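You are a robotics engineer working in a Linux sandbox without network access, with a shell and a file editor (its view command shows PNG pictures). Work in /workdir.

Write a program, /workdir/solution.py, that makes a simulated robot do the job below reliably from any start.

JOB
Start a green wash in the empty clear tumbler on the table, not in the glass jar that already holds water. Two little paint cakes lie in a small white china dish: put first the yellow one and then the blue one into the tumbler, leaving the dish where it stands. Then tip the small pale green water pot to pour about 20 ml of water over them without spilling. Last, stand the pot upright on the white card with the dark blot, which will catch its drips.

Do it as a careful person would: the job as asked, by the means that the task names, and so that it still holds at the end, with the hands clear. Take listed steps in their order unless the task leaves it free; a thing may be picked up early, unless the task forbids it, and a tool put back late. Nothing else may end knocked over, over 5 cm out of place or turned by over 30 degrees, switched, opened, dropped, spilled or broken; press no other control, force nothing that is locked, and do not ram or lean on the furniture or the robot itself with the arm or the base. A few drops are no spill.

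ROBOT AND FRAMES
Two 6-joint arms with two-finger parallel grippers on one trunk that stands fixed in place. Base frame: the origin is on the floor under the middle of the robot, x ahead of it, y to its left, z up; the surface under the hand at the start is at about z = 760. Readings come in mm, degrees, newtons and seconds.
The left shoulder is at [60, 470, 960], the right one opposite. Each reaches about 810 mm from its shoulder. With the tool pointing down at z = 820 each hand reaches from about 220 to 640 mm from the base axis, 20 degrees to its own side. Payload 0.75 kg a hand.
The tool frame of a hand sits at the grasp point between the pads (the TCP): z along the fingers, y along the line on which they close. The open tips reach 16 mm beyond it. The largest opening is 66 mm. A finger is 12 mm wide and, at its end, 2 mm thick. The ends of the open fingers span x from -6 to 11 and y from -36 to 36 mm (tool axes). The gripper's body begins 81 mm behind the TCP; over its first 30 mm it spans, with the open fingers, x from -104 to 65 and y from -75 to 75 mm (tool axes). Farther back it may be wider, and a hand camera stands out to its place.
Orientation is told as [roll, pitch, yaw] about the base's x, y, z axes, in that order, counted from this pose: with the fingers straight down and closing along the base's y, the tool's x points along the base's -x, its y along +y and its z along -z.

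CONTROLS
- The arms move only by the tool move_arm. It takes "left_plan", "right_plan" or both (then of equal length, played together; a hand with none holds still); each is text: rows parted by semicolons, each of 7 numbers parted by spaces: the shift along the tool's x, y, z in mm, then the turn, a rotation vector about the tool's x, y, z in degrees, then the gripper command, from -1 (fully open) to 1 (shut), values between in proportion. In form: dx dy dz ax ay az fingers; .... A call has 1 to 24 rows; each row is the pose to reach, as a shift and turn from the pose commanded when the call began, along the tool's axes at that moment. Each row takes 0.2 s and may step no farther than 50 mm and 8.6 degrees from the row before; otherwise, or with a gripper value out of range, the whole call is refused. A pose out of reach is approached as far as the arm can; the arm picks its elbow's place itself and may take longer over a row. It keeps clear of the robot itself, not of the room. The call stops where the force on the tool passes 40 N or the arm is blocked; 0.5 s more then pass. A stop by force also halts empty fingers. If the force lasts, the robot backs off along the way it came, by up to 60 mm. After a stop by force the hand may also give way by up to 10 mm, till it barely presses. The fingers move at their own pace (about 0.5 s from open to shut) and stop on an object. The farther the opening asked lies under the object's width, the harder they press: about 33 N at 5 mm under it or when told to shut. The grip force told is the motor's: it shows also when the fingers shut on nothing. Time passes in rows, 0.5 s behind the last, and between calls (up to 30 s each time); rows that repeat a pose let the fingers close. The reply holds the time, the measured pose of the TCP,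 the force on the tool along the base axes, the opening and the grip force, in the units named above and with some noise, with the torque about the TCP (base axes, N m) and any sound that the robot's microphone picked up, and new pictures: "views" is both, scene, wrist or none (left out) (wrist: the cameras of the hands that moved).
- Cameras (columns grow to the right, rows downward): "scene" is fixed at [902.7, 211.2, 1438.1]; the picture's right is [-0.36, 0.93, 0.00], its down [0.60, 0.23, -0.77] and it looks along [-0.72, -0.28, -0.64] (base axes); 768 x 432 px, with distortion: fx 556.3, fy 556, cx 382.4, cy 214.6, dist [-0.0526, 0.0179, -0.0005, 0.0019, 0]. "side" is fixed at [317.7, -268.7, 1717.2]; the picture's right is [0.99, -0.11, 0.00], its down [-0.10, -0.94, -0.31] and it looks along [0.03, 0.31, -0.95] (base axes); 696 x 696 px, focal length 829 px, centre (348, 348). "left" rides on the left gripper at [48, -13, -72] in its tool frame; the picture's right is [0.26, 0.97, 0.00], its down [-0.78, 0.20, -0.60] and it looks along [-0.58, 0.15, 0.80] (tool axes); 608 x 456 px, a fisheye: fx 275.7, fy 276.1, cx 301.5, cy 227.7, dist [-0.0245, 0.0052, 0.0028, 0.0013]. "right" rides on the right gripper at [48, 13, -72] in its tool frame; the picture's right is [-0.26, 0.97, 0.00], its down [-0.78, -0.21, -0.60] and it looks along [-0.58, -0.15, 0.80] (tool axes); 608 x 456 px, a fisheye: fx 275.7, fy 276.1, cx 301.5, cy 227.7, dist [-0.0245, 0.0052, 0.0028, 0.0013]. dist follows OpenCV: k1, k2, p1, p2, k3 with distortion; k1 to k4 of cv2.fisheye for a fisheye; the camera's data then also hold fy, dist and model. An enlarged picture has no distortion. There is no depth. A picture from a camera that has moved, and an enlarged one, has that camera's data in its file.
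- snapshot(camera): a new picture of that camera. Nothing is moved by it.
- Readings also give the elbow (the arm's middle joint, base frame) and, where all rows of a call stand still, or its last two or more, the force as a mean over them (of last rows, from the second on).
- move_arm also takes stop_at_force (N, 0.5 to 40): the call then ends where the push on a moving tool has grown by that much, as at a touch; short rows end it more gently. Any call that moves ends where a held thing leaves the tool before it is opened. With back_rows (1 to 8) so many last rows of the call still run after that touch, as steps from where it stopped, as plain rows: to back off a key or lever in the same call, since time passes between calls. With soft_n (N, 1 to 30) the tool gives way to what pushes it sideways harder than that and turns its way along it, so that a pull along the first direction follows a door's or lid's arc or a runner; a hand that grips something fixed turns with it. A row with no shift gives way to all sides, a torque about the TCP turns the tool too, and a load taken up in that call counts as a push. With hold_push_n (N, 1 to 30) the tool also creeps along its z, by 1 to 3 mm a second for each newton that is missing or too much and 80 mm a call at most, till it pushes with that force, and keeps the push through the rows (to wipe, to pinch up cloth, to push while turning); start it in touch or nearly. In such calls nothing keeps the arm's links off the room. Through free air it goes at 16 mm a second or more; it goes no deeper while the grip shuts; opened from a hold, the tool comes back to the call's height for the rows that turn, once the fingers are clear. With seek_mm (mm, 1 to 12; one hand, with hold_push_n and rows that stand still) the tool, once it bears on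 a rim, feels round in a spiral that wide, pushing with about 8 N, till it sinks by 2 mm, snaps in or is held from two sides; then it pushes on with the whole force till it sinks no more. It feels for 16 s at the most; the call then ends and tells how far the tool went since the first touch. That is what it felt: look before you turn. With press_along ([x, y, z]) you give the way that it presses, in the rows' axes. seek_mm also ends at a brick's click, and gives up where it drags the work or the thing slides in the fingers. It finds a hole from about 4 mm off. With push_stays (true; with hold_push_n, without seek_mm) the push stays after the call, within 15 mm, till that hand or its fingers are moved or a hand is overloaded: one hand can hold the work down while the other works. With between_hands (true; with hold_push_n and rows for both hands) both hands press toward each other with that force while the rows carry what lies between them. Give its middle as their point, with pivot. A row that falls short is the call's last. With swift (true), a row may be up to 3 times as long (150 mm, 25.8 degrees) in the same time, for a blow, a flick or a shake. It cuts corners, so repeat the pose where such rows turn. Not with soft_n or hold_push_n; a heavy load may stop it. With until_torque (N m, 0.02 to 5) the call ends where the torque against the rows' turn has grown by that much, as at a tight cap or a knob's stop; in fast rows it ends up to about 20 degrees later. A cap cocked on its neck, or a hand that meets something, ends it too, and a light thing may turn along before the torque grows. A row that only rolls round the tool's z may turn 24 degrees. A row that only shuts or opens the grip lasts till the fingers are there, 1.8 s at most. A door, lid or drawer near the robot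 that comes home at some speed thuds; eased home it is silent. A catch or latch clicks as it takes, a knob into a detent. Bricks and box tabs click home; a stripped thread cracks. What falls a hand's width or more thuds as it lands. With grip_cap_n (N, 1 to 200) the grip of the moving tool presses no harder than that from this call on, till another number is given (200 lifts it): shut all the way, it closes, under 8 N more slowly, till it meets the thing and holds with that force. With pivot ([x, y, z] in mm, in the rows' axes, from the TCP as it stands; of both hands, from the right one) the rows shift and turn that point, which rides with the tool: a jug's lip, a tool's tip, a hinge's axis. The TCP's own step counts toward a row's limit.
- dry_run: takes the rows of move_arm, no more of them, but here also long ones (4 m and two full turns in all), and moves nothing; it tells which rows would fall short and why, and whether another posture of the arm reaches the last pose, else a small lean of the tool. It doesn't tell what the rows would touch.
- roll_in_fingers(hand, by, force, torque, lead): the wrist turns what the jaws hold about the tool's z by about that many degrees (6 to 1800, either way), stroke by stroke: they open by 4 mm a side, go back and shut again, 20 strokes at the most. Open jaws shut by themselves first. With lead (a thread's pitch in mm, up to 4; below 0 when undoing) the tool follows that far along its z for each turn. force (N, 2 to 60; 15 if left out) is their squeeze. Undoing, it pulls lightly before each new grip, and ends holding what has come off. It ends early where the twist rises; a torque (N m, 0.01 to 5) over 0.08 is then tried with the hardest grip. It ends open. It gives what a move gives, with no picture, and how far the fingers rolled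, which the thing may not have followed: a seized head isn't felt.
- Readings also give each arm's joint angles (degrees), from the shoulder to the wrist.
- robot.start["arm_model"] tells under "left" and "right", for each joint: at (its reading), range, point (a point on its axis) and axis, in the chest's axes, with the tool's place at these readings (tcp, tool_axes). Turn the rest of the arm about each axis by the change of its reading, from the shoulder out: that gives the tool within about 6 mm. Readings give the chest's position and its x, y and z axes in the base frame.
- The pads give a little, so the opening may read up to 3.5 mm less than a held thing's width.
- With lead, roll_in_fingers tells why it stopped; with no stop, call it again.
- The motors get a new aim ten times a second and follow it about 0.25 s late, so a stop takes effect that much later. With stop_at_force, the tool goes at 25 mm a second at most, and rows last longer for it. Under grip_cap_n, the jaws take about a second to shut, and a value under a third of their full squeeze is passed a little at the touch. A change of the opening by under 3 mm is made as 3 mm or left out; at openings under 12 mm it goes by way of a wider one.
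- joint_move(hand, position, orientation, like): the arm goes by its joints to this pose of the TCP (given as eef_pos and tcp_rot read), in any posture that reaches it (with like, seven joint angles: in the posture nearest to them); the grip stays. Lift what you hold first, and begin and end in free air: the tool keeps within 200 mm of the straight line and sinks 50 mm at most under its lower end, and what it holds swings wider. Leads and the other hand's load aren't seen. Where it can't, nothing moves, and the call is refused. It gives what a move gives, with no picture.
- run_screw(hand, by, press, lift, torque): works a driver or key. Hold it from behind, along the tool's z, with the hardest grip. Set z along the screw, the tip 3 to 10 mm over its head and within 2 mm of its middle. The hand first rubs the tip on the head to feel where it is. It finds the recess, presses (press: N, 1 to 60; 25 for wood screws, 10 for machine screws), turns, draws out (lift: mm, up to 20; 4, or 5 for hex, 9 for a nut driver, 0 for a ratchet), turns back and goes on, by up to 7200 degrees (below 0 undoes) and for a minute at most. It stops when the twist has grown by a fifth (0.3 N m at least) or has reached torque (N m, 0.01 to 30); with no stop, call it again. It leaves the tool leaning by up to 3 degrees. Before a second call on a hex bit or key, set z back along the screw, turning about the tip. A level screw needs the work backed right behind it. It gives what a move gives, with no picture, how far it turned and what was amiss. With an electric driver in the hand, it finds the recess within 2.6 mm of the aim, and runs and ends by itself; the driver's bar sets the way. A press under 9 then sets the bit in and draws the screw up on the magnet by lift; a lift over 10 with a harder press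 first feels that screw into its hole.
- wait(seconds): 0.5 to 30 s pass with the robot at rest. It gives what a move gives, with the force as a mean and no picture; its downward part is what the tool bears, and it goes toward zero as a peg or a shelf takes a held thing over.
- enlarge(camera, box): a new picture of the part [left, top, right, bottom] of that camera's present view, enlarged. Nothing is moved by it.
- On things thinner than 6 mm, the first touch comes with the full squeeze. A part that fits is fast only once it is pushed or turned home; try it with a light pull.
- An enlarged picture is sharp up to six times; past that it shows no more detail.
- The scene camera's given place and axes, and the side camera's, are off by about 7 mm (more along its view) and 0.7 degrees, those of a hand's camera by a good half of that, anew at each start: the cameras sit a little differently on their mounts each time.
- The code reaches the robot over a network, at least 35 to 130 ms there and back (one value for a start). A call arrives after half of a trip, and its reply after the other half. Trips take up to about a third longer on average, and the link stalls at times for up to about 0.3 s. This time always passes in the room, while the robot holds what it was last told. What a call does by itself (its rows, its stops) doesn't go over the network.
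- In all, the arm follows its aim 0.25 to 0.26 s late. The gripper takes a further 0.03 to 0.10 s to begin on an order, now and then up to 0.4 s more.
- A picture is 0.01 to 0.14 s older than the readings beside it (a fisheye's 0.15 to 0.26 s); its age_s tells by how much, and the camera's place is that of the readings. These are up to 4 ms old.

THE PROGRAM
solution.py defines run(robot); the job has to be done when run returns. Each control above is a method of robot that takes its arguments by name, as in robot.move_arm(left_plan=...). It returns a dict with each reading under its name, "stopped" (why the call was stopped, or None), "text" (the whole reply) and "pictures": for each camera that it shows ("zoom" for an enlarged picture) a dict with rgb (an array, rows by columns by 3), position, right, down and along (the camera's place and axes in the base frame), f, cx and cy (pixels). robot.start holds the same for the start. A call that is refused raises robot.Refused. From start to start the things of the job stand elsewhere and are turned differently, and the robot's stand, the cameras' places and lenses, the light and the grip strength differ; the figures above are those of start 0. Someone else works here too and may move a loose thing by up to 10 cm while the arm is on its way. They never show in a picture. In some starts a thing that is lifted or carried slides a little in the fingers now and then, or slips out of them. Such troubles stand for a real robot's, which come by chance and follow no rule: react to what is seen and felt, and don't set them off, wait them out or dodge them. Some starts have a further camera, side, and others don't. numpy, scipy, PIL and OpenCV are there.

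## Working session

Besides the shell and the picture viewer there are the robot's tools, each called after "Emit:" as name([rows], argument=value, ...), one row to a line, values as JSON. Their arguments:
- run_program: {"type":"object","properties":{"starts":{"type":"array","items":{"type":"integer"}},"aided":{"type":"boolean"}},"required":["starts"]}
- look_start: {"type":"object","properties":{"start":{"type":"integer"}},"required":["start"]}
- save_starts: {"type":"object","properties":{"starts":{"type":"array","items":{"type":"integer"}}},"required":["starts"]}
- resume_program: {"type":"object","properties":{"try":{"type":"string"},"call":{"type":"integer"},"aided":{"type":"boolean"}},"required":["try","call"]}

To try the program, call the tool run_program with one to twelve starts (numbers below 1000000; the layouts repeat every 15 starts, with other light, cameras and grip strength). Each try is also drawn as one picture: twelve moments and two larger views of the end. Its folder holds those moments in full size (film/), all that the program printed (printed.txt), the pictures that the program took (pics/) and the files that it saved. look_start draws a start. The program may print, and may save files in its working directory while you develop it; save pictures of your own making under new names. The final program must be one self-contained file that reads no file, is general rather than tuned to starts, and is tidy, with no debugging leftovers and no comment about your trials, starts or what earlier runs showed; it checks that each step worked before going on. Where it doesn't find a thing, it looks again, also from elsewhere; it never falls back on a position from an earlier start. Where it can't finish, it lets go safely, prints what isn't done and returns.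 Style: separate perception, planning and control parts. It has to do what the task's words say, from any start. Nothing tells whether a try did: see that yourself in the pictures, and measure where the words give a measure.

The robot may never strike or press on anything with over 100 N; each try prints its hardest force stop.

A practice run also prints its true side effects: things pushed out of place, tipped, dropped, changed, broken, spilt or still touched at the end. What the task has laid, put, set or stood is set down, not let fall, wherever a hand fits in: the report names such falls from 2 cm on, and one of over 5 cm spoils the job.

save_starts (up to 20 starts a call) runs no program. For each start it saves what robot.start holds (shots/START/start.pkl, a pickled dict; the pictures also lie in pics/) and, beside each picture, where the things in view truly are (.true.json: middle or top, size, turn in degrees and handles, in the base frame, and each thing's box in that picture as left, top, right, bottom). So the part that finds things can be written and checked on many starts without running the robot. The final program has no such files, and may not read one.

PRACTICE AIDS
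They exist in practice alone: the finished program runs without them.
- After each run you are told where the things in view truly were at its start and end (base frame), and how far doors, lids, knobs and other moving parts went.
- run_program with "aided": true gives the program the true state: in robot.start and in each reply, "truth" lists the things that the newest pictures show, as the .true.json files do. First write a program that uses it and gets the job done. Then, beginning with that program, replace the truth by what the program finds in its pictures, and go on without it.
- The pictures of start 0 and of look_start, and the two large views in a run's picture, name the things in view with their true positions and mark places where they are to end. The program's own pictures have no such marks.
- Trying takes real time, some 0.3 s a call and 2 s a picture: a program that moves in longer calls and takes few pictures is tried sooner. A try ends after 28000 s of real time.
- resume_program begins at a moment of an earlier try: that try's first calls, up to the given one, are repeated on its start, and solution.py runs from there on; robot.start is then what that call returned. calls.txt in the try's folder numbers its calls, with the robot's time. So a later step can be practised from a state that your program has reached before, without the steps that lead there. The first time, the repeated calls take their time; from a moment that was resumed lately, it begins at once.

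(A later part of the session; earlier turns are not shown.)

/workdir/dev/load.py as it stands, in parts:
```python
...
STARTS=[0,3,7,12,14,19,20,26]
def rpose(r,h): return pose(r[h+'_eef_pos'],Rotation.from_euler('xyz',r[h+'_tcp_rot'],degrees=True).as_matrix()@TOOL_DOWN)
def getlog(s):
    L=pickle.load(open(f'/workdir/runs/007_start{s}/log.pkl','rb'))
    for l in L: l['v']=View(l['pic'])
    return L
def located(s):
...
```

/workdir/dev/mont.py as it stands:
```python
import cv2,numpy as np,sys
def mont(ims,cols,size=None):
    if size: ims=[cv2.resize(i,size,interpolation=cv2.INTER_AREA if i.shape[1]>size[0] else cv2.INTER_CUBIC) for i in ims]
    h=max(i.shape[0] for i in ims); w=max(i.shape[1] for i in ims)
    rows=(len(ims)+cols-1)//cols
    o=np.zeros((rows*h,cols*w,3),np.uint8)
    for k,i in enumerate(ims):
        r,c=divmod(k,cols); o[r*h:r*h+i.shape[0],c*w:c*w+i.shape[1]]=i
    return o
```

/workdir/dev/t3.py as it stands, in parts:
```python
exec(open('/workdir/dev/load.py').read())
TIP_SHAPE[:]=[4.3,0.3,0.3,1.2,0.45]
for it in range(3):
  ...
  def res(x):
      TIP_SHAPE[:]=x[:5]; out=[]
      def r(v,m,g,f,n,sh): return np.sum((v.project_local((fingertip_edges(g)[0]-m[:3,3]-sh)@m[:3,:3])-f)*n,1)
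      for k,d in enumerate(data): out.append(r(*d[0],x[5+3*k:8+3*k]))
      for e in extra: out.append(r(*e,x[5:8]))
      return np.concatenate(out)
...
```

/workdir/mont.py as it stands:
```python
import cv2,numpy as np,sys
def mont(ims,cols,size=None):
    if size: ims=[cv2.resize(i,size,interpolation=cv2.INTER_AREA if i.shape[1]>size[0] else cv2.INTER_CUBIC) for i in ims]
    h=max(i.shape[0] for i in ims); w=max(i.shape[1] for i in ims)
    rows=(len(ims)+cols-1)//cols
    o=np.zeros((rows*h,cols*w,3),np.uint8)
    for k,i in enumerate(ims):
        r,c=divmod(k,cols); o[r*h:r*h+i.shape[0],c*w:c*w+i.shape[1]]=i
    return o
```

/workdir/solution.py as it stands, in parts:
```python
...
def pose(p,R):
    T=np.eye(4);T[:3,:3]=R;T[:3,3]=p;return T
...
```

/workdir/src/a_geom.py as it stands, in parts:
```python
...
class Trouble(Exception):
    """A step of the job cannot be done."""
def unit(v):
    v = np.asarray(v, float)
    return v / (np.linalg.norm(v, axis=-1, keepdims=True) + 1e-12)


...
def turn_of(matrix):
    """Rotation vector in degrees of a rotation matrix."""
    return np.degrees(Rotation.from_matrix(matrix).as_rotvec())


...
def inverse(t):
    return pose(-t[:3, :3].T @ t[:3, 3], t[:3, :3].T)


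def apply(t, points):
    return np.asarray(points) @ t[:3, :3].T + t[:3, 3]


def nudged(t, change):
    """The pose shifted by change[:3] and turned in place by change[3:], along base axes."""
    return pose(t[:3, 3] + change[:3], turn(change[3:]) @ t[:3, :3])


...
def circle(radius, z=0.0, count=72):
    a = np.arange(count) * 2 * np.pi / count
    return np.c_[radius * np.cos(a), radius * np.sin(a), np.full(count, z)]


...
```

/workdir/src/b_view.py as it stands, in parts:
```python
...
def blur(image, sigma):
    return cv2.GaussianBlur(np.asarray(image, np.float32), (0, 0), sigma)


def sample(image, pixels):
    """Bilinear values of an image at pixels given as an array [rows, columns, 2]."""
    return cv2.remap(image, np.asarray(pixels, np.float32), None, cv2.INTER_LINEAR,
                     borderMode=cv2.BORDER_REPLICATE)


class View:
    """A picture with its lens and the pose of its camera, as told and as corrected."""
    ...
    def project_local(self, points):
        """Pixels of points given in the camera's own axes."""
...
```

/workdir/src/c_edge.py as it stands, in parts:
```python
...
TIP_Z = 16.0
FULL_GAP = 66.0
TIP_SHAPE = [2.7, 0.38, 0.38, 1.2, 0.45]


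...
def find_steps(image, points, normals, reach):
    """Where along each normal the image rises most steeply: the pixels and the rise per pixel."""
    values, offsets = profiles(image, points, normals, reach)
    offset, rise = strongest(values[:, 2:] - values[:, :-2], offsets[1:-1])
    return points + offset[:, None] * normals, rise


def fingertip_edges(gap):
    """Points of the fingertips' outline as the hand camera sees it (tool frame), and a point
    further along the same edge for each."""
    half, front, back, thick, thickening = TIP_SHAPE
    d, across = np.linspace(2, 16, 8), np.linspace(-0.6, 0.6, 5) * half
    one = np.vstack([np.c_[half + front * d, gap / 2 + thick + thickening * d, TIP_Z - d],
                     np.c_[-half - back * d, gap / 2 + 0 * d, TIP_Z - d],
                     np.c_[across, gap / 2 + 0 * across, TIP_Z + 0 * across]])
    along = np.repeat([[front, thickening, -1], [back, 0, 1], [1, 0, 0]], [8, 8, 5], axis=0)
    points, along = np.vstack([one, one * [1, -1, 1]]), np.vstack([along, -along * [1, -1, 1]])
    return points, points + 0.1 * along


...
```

```bash
cd /workdir; python3 - <<'E'
p='src/c_edge.py'; s=open(p).read()
s=s.replace("half, front, back, thick, thickening = TIP_SHAPE","half, front, back, thick, thickening, splay = TIP_SHAPE").replace("gap / 2 + 0 * d, TIP_Z - d","gap / 2 + splay * d, TIP_Z - d").replace("[back, 0, 1]","[back, -splay, 1]")
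s=s.replace("d, across = np.linspace(2, 16, 8)","d, across = np.linspace(3, 24, 8)")
open(p,'w').write(s)
s=open('dev/t3.py').read().replace("[4.3,0.3,0.3,1.2,0.45]","[4.5,0.3,0.3,1.2,0.45,0.13]").replace("x[:5]","x[:6]").replace("x[5+3*k:8+3*k]","x[6+3*k:9+3*k]").replace("x[5:8]","x[6:9]").replace("o.x[5:]","o.x[6:]").replace("it<2 or","it<9 or")
s+='''
ims=[]
for v,m,g,f,n in extra[1::2]:
    im=(255*(v.rgb[...,::-1]/255.)**0.5).astype(np.uint8).copy()
    for p in v.project_local((fingertip_edges(g)[0]-m[:3,3]-o.x[6:9])@m[:3,:3]): cv2.circle(im,tuple(np.round(p).astype(int)),1,(0,0,255),-1)
    ims.append(im[280:560])
cv2.imwrite('v/a.png',cv2.resize(mont(ims[::2],1),None,fx=1.7,fy=1.7))
print(o.fun.reshape(-1,42)[-5::2].round(1))
'''
open('dev/t3.py','w').write(s)
E
python3 dev/t3.py
```

```text
fail
fail
fail
fail
fail
fail
fail
fail
fail
fail
fail
fail
fail
[4.963, 0.169, 0.371, 2.035, 0.583, 0.109] mean shift [-4.34 -0.66  1.09] sd [3.29 2.46 3.91] med 0.1975540214392731
[0.23 0.14 0.18 0.16 0.17 0.13 0.2  0.24 0.13 0.25 0.14 0.15 0.34 0.15 0.24 0.1  0.28 0.49 0.17 0.32 0.16 0.54]
[4.683, 0.193, 0.377, 3.595, 0.444, 0.106] mean shift [-4.22 -0.65  1.  ] sd [3.31 2.44 3.92] med 0.18433998703946064
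[0.2  0.18 0.13 0.12 0.17 0.18 0.15 0.24 0.15 0.25 0.12 0.16 0.34 0.17 0.22 0.11 0.21 0.41 0.12 0.17 0.22 0.55]
[4.697, 0.192, 0.374, 3.489, 0.453, 0.105] mean shift [-4.22 -0.65  1.02] sd [3.3  2.44 3.91] med 0.18218789941719044
[0.2  0.14 0.1  0.14 0.13 0.21 0.2  0.27 0.16 0.27 0.09 0.16 0.29 0.14 0.25 0.07 0.19 0.35 0.13 0.21 0.23 0.41]
[[-0.1 -0.3 -0.2 -0.3 -0.2 -0.3 -3.7 -0.2  0.2  0.1 -0.2 -0.5 -0.2 -0.3 -0.5 -0.4  0.3  0.1  0.4  0.4  0.1 -1.5 -1.7 -1.7 -2.  -2.1 -2.7 -4.9 -7.5 -0.3 -0.4  0.1 -0.2  0.1  0.1  0.   0.4 -1.3 -1.4
  -1.2 -1.1 -1. ]
 [-0.  -0.3 -0.1  0.   0.  -0.2 -0.2  0.1  0.  -0.1 -0.1 -0.2 -0.5 -0.7 -0.8 -0.7  0.2  0.2  0.2  0.2  0.2 -0.  -0.1 -0.2 -0.  -0.2 -0.2 -0.3 -0.3 -0.8 -0.5 -0.2 -0.3 -0.2  0.  -0.3 -0.1 -1.1 -0.8
  -1.1 -0.8 -0.9]
 [ 0.   0.2  0.1  0.2  0.4  0.2  0.4  0.3  0.1 -0.  -0.3 -0.3 -0.4 -0.6 -0.7 -0.8 -0.2  0.1 -0.1 -0.2  0.   1.   1.2  1.   1.   1.1  1.   0.7  1.  -1.  -0.7 -0.6 -0.4 -0.4 -0.4 -0.3 -0.4 -0.8 -1.2
  -0.9 -0.6 -0.7]]
```

```bash
cd /workdir; python3 - <<'E'
p='src/c_edge.py'; s=open(p).read()
a=s.index('def fingertip_edges')
s=s[:a].replace("TIP_SHAPE = [2.7, 0.38, 0.38, 1.2, 0.45]\n","TIP_MIDDLE = np.array([3.5, 0.0, TIP_Z])\n")+'''def finger_corners(gap, back):
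    """Corners of the cross sections of the finger on the +y side, at distances back from its end.

    Shape [distances, 4, 3] in the tool frame: -x inside, +x inside, +x outside, -x outside.
    """
    d = np.asarray(back, float)
    low, high = -1.2 - 0.375 * np.minimum(d, 68), 8.2 + 0.22 * d + np.clip(d - 50, 0, 9)
    inside, outside = gap / 2 + 0.105 * d, gap / 2 + np.minimum(1.8 + 0.46 * d, 25.0)
    return np.stack([np.c_[x, y, TIP_Z - d] for x, y in
                     ((low, inside), (high, inside), (high, outside), (low, outside))], 1)


def fingertip_outline(gap):
    """Points along the fingertips' outline as the hand camera sees it, and the way that it runs."""
    corners = finger_corners(gap, np.linspace(0, 24, 9))
    end = corners[0, 0] + np.linspace(0.2, 0.8, 5)[:, None] * (corners[0, 1] - corners[0, 0])
    edges = corners[:0:-1, 0], end, corners[1:, 2]
    points = np.vstack(edges)
    along = np.vstack([np.gradient(edge, axis=0) for edge in edges])
    mirror = np.array([1, -1, 1])
    return np.vstack([points, points * mirror]), np.vstack([along, -along * mirror])


def calibrate_mount(views, mount):
    """The hand camera's true pose in the tool frame, from its views of the open fingers."""
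    grey = blur(np.mean([view.rgb.mean(2) for view in views], axis=0), 0.6)
    points, along = fingertip_outline(FULL_GAP)

    def outline(camera, of=points):
        return views[0].project_local((of - camera[:3, 3]) @ camera[:3, :3])

    along = unit(outline(mount, points + 0.01 * along) - outline(mount))
    normals = np.c_[along[:, 1], -along[:, 0]]
    trials = (np.indices((19, 19, 19)).reshape(3, -1).T - 9) * 1.5
    pixels, level = outline(mount, points - trials[:, None]), np.log(grey + 15)
    contrast = np.minimum(sample(level, pixels + 2 * normals) - sample(level, pixels - 2 * normals), 1.0)
    change = np.r_[trials[contrast.sum(1).argmax()], 0, 0, 0]
    for reach in (5, 2):
        found, _ = find_steps(grey, outline(nudged(mount, change)), normals, reach)
        fit = least_squares(lambda x: np.r_[np.sum((outline(nudged(mount, x)) - found) * normals, 1), x[3:] * 2],
                            change, loss="cauchy", f_scale=0.4)
        change = fit.x
    views[0].info = np.median(np.abs(fit.fun[:-3]))
    if np.median(np.abs(fit.fun[:-3])) > 0.8:
        raise Trouble("the fingers were not made out in the hand camera")
    return nudged(mount, change)


def hand_shadow(view, tool, gap):
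    """Mask of the pixels that the fingers and the gripper's body cover in a hand camera's view."""
    mask = np.zeros(view.rgb.shape[:2], np.uint8)
    sections = finger_corners(gap, np.arange(0, 81, 5))
    pieces = [np.vstack(pair) * side for pair in zip(sections, sections[1:]) for side in ([1, 1, 1], [1, -1, 1])]
    pieces += [np.array([[x, y + dy, -62.0] for x in (-15, -90) for dy in (0, 10)]) for y in range(-80, 80, 10)]
    for piece in pieces:
        local = apply(inverse(view.pose) @ tool, piece)
        if local[:, 2].min() > 1:
            pixels = np.clip(view.project_local(local), -5000, 5000)
            cv2.fillConvexPoly(mask, cv2.convexHull(np.round(pixels).astype(np.int32)), 1)
    width = 2 * int(0.008 * view.focal[0]) + 1
    return cv2.dilate(mask, np.ones((width, width))) > 0


'''
open(p,'w').write(s)
E
cat > dev/t3.py <<'E'
exec(open('/workdir/dev/load.py').read())
def mount_of(l): return inverse(rpose(l['read'],l['cam']))@View(l['pic']).told
ims=[]
for s in STARTS:
    L=getlog(s);o=''
    for h in('left','right'):
        ls=[l for l in L if l['cam']==h and l['tag'] in('survey','start')]
        m=mount_of(ls[0]); vs=[l['v'] for l in ls]
        mm=calibrate_mount(vs,m)
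        o+=f"{mm[:3,3]-m[:3,3]} {turn_of(mm[:3,:3]@m[:3,:3].T)} {vs[0].info:.2f}   "
        if s==3:
            v=vs[1];k=hand_shadow(v,v.pose@inverse(mm),66); ims.append(np.where(k[...,None],v.rgb[...,::-1]//2+np.uint8([0,0,100]),v.rgb[...,::-1]))
    print(s,o)
cv2.imwrite('v/a.png',mont(ims,2,(500,375)))
E
python3 dev/t3.py
```

```text
0 [ 3.9  -4.41 -7.08] [ 0.   -1.21 -0.32] 0.11   [ 2.9  -2.71 -2.87] [ 0.   -0.72  0.25] 0.13   
3 [ 2.66 -0.08  3.37] [-0.06 -0.88 -0.07] 0.13   [ 1.97 -3.16  1.69] [ 0.06 -1.13  0.02] 0.12   
7 [-1.46  1.04 -1.17] [-0.06 -0.96 -0.25] 0.19   [ 7.56 -1.12  5.83] [-0.02 -1.65  0.18] 0.13   
12 [ 2.72  0.24 -2.14] [-0.26 -0.86 -0.1 ] 0.14   [-1.84  1.43  0.58] [ 0.01 -0.67  0.48] 0.12   
14 [-1.93 -2.93  6.68] [-0.02 -1.1  -0.26] 0.11   [ 2.86 -4.54  3.86] [ 0.31 -0.93 -0.17] 0.15   
19 [-2.51 -0.88  7.2 ] [ 0.03 -1.4  -0.19] 0.19   [2.86 0.27 6.02] [-0.02 -1.23  0.1 ] 0.10   
20 [-6.02 -1.84 -0.43] [-0.52 -0.68  0.03] 0.16   [-4.29  3.93  5.42] [ 0.01 -1.02  0.32] 0.11   
26 [-1.39 -0.8  -1.3 ] [ 0.02 -1.51 -0.35] 0.10   [-0.43  4.18  3.7 ] [ 0.01 -1.37  0.14] 0.14   
```

View /workdir/v/a.png

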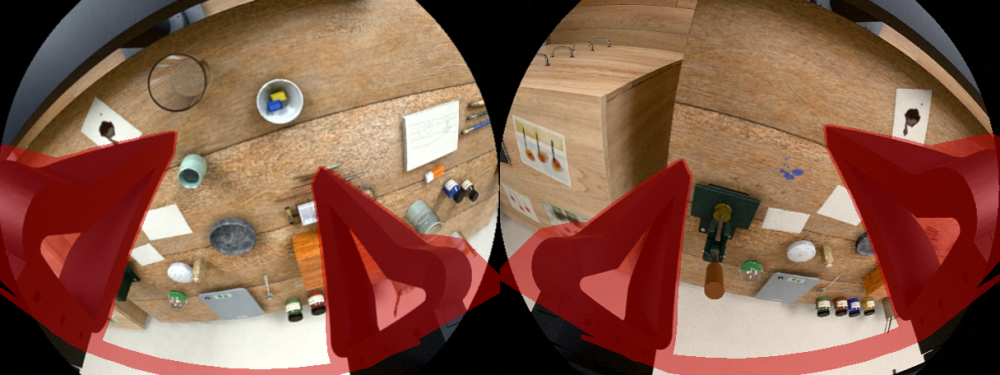

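```bash
cd /workdir; ls; cat src/a_geom.py
```

```text
dev
mk.sh
mont.py
pics
runs
shots
solution.py
src
start0
tab.py
v
"""Start a green wash: two paint cakes into the tumbler, 20 ml of water over them, pot onto the card.

Parts: geometry, perception (table map, things, water level), planning (arm model,
grasps, release, pour), control (soft-jointed arms) and the job itself.
Units are millimetres and degrees; poses are 4 x 4 matrices in the base frame.
"""
import cv2
import numpy as np
from scipy.optimize import least_squares
from scipy.spatial.transform import Rotation

# ======================================================================================
# Geometry
# ======================================================================================

TABLE_Z = 760.0
UP = np.array([0.0, 0.0, 1.0])
TOOL_DOWN = np.diag([-1.0, 1.0, -1.0])


class Trouble(Exception):
    """A step of the job cannot be done."""


def unit(v):
    v = np.asarray(v, float)
    return v / (np.linalg.norm(v, axis=-1, keepdims=True) + 1e-12)


def turn(vector):
    """Rotation matrix of a rotation vector in degrees."""
    return cv2.Rodrigues(np.radians(np.asarray(vector, float)))[0]


def turn_of(matrix):
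    """Rotation vector in degrees of a rotation matrix."""
    return np.degrees(Rotation.from_matrix(matrix).as_rotvec())


def pose(position, matrix=np.eye(3)):
    out = np.eye(4)
    out[:3, :3], out[:3, 3] = matrix, position
    return out


def inverse(t):
    return pose(-t[:3, :3].T @ t[:3, 3], t[:3, :3].T)


def apply(t, points):
    return np.asarray(points) @ t[:3, :3].T + t[:3, 3]


def nudged(t, change):
    """The pose shifted by change[:3] and turned in place by change[3:], along base axes."""
    return pose(t[:3, 3] + change[:3], turn(change[3:]) @ t[:3, :3])


def shifted(t, shift):
    return pose(t[:3, 3] + shift, t[:3, :3])


def blend(a, b, part):
    return pose(a[:3, 3] + part * (b[:3, 3] - a[:3, 3]),
                a[:3, :3] @ turn(part * turn_of(a[:3, :3].T @ b[:3, :3])))


def pose_gap(a, b):
    """Distance and angle between two poses."""
    return np.linalg.norm(a[:3, 3] - b[:3, 3]), np.linalg.norm(turn_of(a[:3, :3].T @ b[:3, :3]))


def nearest_rotation(matrix):
    u, _, vt = np.linalg.svd(np.asarray(matrix, float))
    return u @ vt


def heading(azimuth):
    a = np.radians(azimuth)
    return np.array([np.cos(a), np.sin(a), 0.0])


def azimuth_of(v):
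    return np.degrees(np.arctan2(v[1], v[0]))


def angle_between(a, b):
    return np.degrees(np.arccos(np.clip(unit(a) @ unit(b), -1, 1)))


def slanted(azimuth, slant, spin=0.0):
    """Tool axes: fingers down, leaning out toward the azimuth, spun about themselves."""
    return turn(UP * azimuth) @ turn([0, -slant, 0]) @ TOOL_DOWN @ turn(UP * spin)


def circle(radius, z=0.0, count=72):
    a = np.arange(count) * 2 * np.pi / count
    return np.c_[radius * np.cos(a), radius * np.sin(a), np.full(count, z)]


def on_table(xy, height=0.0):
    return np.array([xy[0], xy[1], TABLE_Z + height])
```

```bash
cd /workdir; cat src/b_view.py; cat src/c_edge.py
```

```text
# ======================================================================================
# Perception: cameras and the map of the table
# ======================================================================================

WOOD = np.array([175.0, 130.0, 90.0])


def blur(image, sigma):
    return cv2.GaussianBlur(np.asarray(image, np.float32), (0, 0), sigma)


def sample(image, pixels):
    """Bilinear values of an image at pixels given as an array [rows, columns, 2]."""
    return cv2.remap(image, np.asarray(pixels, np.float32), None, cv2.INTER_LINEAR,
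                     borderMode=cv2.BORDER_REPLICATE)


class View:
    """A picture with its lens and the pose of its camera, as told and as corrected."""

    def __init__(self, picture):
        self.rgb = np.asarray(picture["rgb"])
        axes = nearest_rotation(np.array([picture["right"], picture["down"], picture["along"]]).T)
        self.told = pose(picture["position"], axes)
        self.pose = self.told.copy()
        self.focal = np.array([picture["f"], picture.get("fy", picture["f"])], float)
        self.model = picture.get("model")
        self.centre = np.array([picture["cx"], picture["cy"]], float) - 0.5
        self.dist = np.asarray(picture.get("dist", np.zeros(5)), float)
        self.size = np.array(self.rgb.shape[1::-1])
        self.gain = np.ones(3)
        self.hidden = None

    @property
    def eye(self):
        return self.pose[:3, 3]

    def _spread(self, angle):
        k, a2 = self.dist, angle * angle
        return 1 + a2 * (k[0] + a2 * (k[1] + a2 * (k[2] + a2 * k[3])))

    def project_local(self, points):
        """Pixels of points given in the camera's own axes."""
        x, y, z = np.moveaxis(points, -1, 0)
        if self.model == "fisheye":
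            r = np.hypot(x, y) + 1e-9
            angle = np.minimum(np.arctan2(r, z), 1.8)
            scale = angle * self._spread(angle) / r
            a, b = x * scale, y * scale
        else:
            z = np.maximum(z, 1e-3)
            a, b = x / z, y / z
            if self.model == "radial":
                k, r2 = self.dist, np.minimum(a * a + b * b, 2.0)
                g = 1 + r2 * (k[0] + r2 * (k[1] + r2 * k[4]))
                a, b = (a * g + 2 * k[2] * a * b + k[3] * (r2 + 2 * a * a),
                        b * g + k[2] * (r2 + 2 * b * b) + 2 * k[3] * a * b)
        return np.stack([a, b], -1) * self.focal + self.centre

    def project(self, points):
        return self.project_local((np.asarray(points) - self.eye) @ self.pose[:3, :3])

    def rays(self, pixels):
        """Unit directions in the base frame of a list of pixels."""
        flat = (np.asarray(pixels, float).reshape(-1, 2) - self.centre) / self.focal
        if self.model == "fisheye":
            r = np.linalg.norm(flat, axis=1) + 1e-12
            angle = r
            for _ in range(8):
                angle = r / self._spread(angle)
            local = np.c_[flat * (np.sin(angle) / r)[:, None], np.cos(angle)]
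        else:
            if self.model == "radial":
                flat = cv2.undistortPoints(flat[:, None], np.eye(3), self.dist)[:, 0]
            local = unit(np.c_[flat, np.ones(len(flat))])
        return local @ self.pose[:3, :3].T

    def on_plane(self, pixels, z):
        rays = self.rays(pixels)
        return self.eye + rays * ((z - self.eye[2]) / np.minimum(rays[:, 2], -1e-3))[:, None]

    def shows(self, pixels, margin=2):
        """Which pixels lie inside the picture and aren't covered by the camera's own hand."""
        ok = np.all((pixels >= margin) & (pixels <= self.size - 1 - margin), axis=-1)
        if self.model == "fisheye":
            ok &= np.linalg.norm(pixels - self.centre, axis=-1) < 0.48 * self.size[0]
        if self.hidden is not None:
            at = np.clip(np.round(pixels), 0, self.size - 1).astype(int)
            ok &= ~self.hidden[at[..., 1], at[..., 0]]
        return ok

    def mm_per_pixel(self, point):
        return np.linalg.norm(np.asarray(point) - self.eye, axis=-1) / self.focal[0]

    def colours(self, sigma=0.7):
        """The picture with its colour cast and brightness evened out."""
        return blur(self.rgb, sigma) * self.gain.astype(np.float32)

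    def balance(self):
        """Takes the wood of the table as the reference for colour."""
        pixels = self.project(TOP.grid(TABLE_Z)[100:500:8, 200:-200:8])
        seen = sample(self.rgb, pixels)[self.shows(pixels)].astype(float)
        wood = seen[(seen[:, 0] > 45) & (seen[:, 0] > 1.25 * seen[:, 2]) & (seen[:, 0] > 1.08 * seen[:, 1])]
        if len(wood) > 50:
            self.gain = WOOD / np.median(wood, axis=0)


class Sheet:
    """A level grid of points over the table, on which pictures are laid out flat."""

    def __init__(self, low, high, step=1.0):
        self.low, self.step = np.array(low, float), step
        self.shape = tuple(np.round((np.array(high) - self.low) / step).astype(int))
        self.xy = self.low + step * np.stack(np.indices(self.shape), -1)

    def grid(self, z):
        return np.concatenate([self.xy, np.full(self.shape + (1,), z)], -1)

    def lay(self, view, image, z):
        """The image seen on the plane at height z, and where it is seen at all."""
        pixels = view.project(self.grid(z))
        return sample(image, pixels), view.shows(pixels)


TOP = Sheet([150, -560], [850, 700])
PATCH = 24


def grain(view):
    """The wood grain that a view shows, laid flat, and a weight for each point of it."""
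    r, g, b = np.moveaxis(view.colours(2), -1, 0)
    wood = ((r > 50) & (r > 1.25 * b) & (r > 1.05 * g)).astype(np.uint8)
    wood = cv2.morphologyEx(wood, cv2.MORPH_CLOSE, np.ones((5, 5)))
    flat, seen = TOP.lay(view, np.dstack([view.rgb.mean(2), wood]).astype(np.float32), TABLE_Z)
    away = np.linalg.norm(TOP.grid(TABLE_Z) - view.eye, axis=-1)
    coarse = away ** 2 / (view.focal[0] * max(view.eye[2] - TABLE_Z, 1.0))
    seen &= (flat[..., 1] > 0.5) & (coarse < (3.5 if view.model == "fisheye" else 9.0))
    valid = cv2.erode(seen.astype(np.uint8), np.ones((5, 5))).astype(np.float32)
    grey = np.log(flat[..., 0] + 10) * valid
    near, wide = blur(valid, 1.2) + 1e-4, blur(valid, 5) + 1e-4
    detail = (blur(grey, 1.2) / near - blur(grey, 5) / wide) * valid
    detail /= np.sqrt(blur(detail ** 2, 5) / wide + 1e-4)
    return detail, (valid / np.maximum(coarse, 0.8) ** 2).astype(np.float32)


def match_grain(first, second, search, step):
    """Pairs of table points (in the first, in the second) that show the same grain."""
    cover = [cv2.blur((g[1] > 0).astype(np.float32), (2 * PATCH, 2 * PATCH))[::step, ::step]
             for g in (first, second)]
    reach = PATCH + search
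    a, b = np.pad(first[0], PATCH), np.pad(second[0], reach)
    pairs = []
    for i, j in np.argwhere((cover[0] > 0.8) & (cover[1] > 0.7)) * step:
        score = cv2.matchTemplate(b[i:i + 2 * reach + 1, j:j + 2 * reach + 1],
                                  a[i:i + 2 * PATCH + 1, j:j + 2 * PATCH + 1], cv2.TM_CCOEFF_NORMED)
        _, best, _, (v, u) = cv2.minMaxLoc(score)
        if best > 0.35 and 0 < min(u, v) and max(u, v) < 2 * search:
            pairs.append([i, j, i - search + u + peak_offset(score[u - 1:u + 2, v]),
                          j - search + v + peak_offset(score[u, v - 1:v + 2])])
    pairs = np.array(pairs).reshape(-1, 4)
    return pairs[:, :2] + TOP.low, pairs[:, 2:] + TOP.low


def peak_offset(three):
    """Where the top of a parabola through three values lies, from the middle one."""
    before, middle, after = three
    return (after - before) / (2 * (2 * middle - before - after) + 1e-9)


def rays_to(camera, xy):
    return unit((np.c_[xy, np.full(len(xy), TABLE_Z)] - camera[:3, 3]) @ camera[:3, :3])


def table_hits(cameras, rays):
    """Where rays (in camera axes) meet the table; one camera for all rays, or one for each."""
    rays = np.einsum("...ij,...j->...i", cameras[..., :3, :3], rays)
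    return cameras[..., :2, 3] + rays[:, :2] * ((TABLE_Z - cameras[..., 2, 3]) / rays[:, 2])[:, None]


class TableMap:
    """The grain of the table top. A camera that sees some of it can be located on it."""

    def __init__(self, views=()):
        self.total = np.zeros(TOP.shape, np.float32)
        self.weight = np.zeros(TOP.shape, np.float32)
        for view in views:
            self.add(view)

    def add(self, view):
        detail, weight = grain(view)
        self.total += detail * weight
        self.weight += weight

    def locate(self, view, search=30, tolerance=1.0):
        """Corrects the view's pose. Returns whether the grain settled it."""
        known = (self.total / (self.weight + 1e-6), self.weight)
        guess, change = view.pose, np.zeros(6)
        slack = np.array([15, 15, 15, 5, 5, 5.0])
        for reach, step in ((search, 20), (7, 24), (4, 16)):
            here, there = match_grain(grain(view), known, reach, step)
            if len(here) >= 10 and reach == search:
                agree = cv2.findHomography(here, there, cv2.RANSAC, 2.5)[1][:, 0] > 0
                here, there = here[agree], there[agree]
            if len(here) < 10:
                view.pose = guess
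                return False
            rays = rays_to(view.pose, here)
            fit = least_squares(
                lambda x: np.r_[(table_hits(nudged(guess, x), rays) - there).ravel(), x / slack],
                change, loss="cauchy", f_scale=tolerance / 2)
            change = fit.x
            view.pose = nudged(guess, change)
        good = np.linalg.norm(fit.fun[:-6].reshape(-1, 2), axis=1) < tolerance
        spread = np.sqrt(np.diag(np.linalg.inv(fit.jac.T @ fit.jac)))
        view.info = (len(good), int(good.sum()), spread[:3].max().round(2), spread[3:].max().round(2))
        if good.sum() >= 25 and good.mean() > 0.5 and spread[3:].max() < 1.0:
            return True
        view.pose = guess
        return False


def adjust_views(views, by_hand):
    """Moves the cameras till all views agree on the grain. One hand's views share most of their error."""
    owner = [next((n for n, own in enumerate(by_hand) if view in own), None) for view in views]
    shared = 9 * len(by_hand)
    slack = np.r_[np.tile([5, 5, 5, 5, 5, 5, 3, 3, 3], len(by_hand)),
                  np.ravel([[8] * 3 + [0.7] * 3 if n is None else [1.2] * 3 + [0.5] * 3 for n in owner])]
    told_height = np.mean([view.told[2, 3] for view in views]) - TABLE_Z

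    def cameras(x):
        out = []
        for view, n, own in zip(views, owner, x[shared:].reshape(-1, 6)):
            common = np.zeros(9) if n is None else x[9 * n:9 * n + 9]
            out.append(nudged(shifted(view.told @ pose(common[3:6], turn(common[6:])), common[:3]), own))
        return np.array(out)

    x = np.zeros(len(slack))
    for search, softness in ((10, 3.0), (4, 0.5)):
        grains, links = [grain(view) for view in views], []
        for i, j in zip(*np.triu_indices(len(views), 1)):
            here, there = match_grain(grains[i], grains[j], search, 40)
            links.append(np.c_[np.tile([i, j], (len(here), 1)),
                               rays_to(views[i].pose, here), rays_to(views[j].pose, there)])
        links = np.vstack(links)
        first, second = links[:, :2].astype(int).T

        def misfit(x):
            at = cameras(x)
            gaps = (table_hits(at[first], links[:, 2:5]) - table_hits(at[second], links[:, 5:])).ravel()
            gaps *= told_height / (at[:, 2, 3].mean() - TABLE_Z)
            return np.r_[2 * softness * np.sign(gaps) * np.sqrt(np.log1p((gaps / softness) ** 2)), x / slack]

        x = least_squares(misfit, x, x_scale=slack, max_nfev=20).x
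        for view, camera in zip(views, cameras(x)):
            view.pose = camera


def map_table(fixed, by_hand):
    """Returns the map made of the fixed cameras' and the hands' views, and the views that fit it."""
    views = fixed + [view for own in by_hand for view in own]
    for seed in views:
        placed, draft = [seed], TableMap([seed])
        for view in views * 2:
            if view not in placed and draft.locate(view, search=70, tolerance=3.0):
                draft.add(view)
                placed.append(view)
        if len(placed) >= 3:
            adjust_views(placed, by_hand)
            return TableMap(placed), placed
    raise Trouble("the cameras' views of the table could not be matched")


# ======================================================================================
# Perception: edges, and the hand's own fingers
# ======================================================================================

TIP_Z = 16.0
FULL_GAP = 66.0
TIP_MIDDLE = np.array([3.5, 0.0, TIP_Z])


def normals_of(curve):
    """Unit normals of a closed curve of pixels, pointing outward."""
    along = unit(np.roll(curve, -1, 0) - np.roll(curve, 1, 0))
    normals = np.c_[along[:, 1], -along[:, 0]]
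    return normals * np.sign(np.sum(normals * (curve - curve.mean(0))))


def profiles(image, points, normals, reach):
    """The image along each normal, every half pixel, and the offsets of these samples."""
    offsets = np.arange(-np.ceil(reach) - 1, np.ceil(reach) + 1.1, 0.5)
    return sample(image, points[:, None] + offsets[:, None] * normals[:, None]), offsets


def strongest(response, offsets):
    """Offset and height of the top of each row."""
    rows, top = np.arange(len(response)), 1 + response[:, 1:-1].argmax(1)
    fine = np.clip(peak_offset([response[rows, top + k] for k in (-1, 0, 1)]), -1, 1)
    return offsets[top] + 0.5 * fine, response[rows, top]


def find_steps(image, points, normals, reach):
    """Where along each normal the image rises most steeply: the pixels and the rise per pixel."""
    values, offsets = profiles(image, points, normals, reach)
    offset, rise = strongest(values[:, 2:] - values[:, :-2], offsets[1:-1])
    return points + offset[:, None] * normals, rise


def finger_corners(gap, back):
    """Corners of the cross sections of the finger on the +y side, at distances back from its end.

    Shape [distances, 4, 3] in the tool frame: -x inside, +x inside, +x outside, -x outside.
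    """
    d = np.asarray(back, float)
    low, high = -1.2 - 0.375 * np.minimum(d, 68), 8.2 + 0.22 * d + np.clip(d - 50, 0, 9)
    inside, outside = gap / 2 + 0.105 * d, gap / 2 + np.minimum(1.8 + 0.46 * d, 25.0)
    return np.stack([np.c_[x, y, TIP_Z - d] for x, y in
                     ((low, inside), (high, inside), (high, outside), (low, outside))], 1)


def fingertip_outline(gap):
    """Points along the fingertips' outline as the hand camera sees it, and the way that it runs."""
    corners = finger_corners(gap, np.linspace(0, 24, 9))
    end = corners[0, 0] + np.linspace(0.2, 0.8, 5)[:, None] * (corners[0, 1] - corners[0, 0])
    edges = corners[:0:-1, 0], end, corners[1:, 2]
    points = np.vstack(edges)
    along = np.vstack([np.gradient(edge, axis=0) for edge in edges])
    mirror = np.array([1, -1, 1])
    return np.vstack([points, points * mirror]), np.vstack([along, -along * mirror])


def calibrate_mount(views, mount):
    """The hand camera's true pose in the tool frame, from its views of the open fingers."""
    grey = blur(np.mean([view.rgb.mean(2) for view in views], axis=0), 0.6)
    points, along = fingertip_outline(FULL_GAP)

    def outline(camera, of=points):
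        return views[0].project_local((of - camera[:3, 3]) @ camera[:3, :3])

    along = unit(outline(mount, points + 0.01 * along) - outline(mount))
    normals = np.c_[along[:, 1], -along[:, 0]]
    trials = (np.indices((19, 19, 19)).reshape(3, -1).T - 9) * 1.5
    pixels, level = outline(mount, points - trials[:, None]), np.log(grey + 15)
    contrast = np.minimum(sample(level, pixels + 2 * normals) - sample(level, pixels - 2 * normals), 1.0)
    change = np.r_[trials[contrast.sum(1).argmax()], 0, 0, 0]
    for reach in (5, 2):
        found, _ = find_steps(grey, outline(nudged(mount, change)), normals, reach)
        fit = least_squares(lambda x: np.r_[np.sum((outline(nudged(mount, x)) - found) * normals, 1), x[3:] * 2],
                            change, loss="cauchy", f_scale=0.4)
        change = fit.x
    views[0].info = np.median(np.abs(fit.fun[:-3]))
    if np.median(np.abs(fit.fun[:-3])) > 0.8:
        raise Trouble("the fingers were not made out in the hand camera")
    return nudged(mount, change)


def hand_shadow(view, tool, gap):
    """Mask of the pixels that the fingers and the gripper's body cover in a hand camera's view."""
    mask = np.zeros(view.rgb.shape[:2], np.uint8)
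    sections = finger_corners(gap, np.arange(0, 81, 5))
    pieces = [np.vstack(pair) * side for pair in zip(sections, sections[1:]) for side in ([1, 1, 1], [1, -1, 1])]
    pieces += [np.array([[x, y + dy, -62.0] for x in (-15, -90) for dy in (0, 10)]) for y in range(-80, 80, 10)]
    for piece in pieces:
        local = apply(inverse(view.pose) @ tool, piece)
        if local[:, 2].min() > 1:
            pixels = np.clip(view.project_local(local), -5000, 5000)
            cv2.fillConvexPoly(mask, cv2.convexHull(np.round(pixels).astype(np.int32)), 1)
    width = 2 * int(0.008 * view.focal[0]) + 1
    return cv2.dilate(mask, np.ones((width, width))) > 0
```

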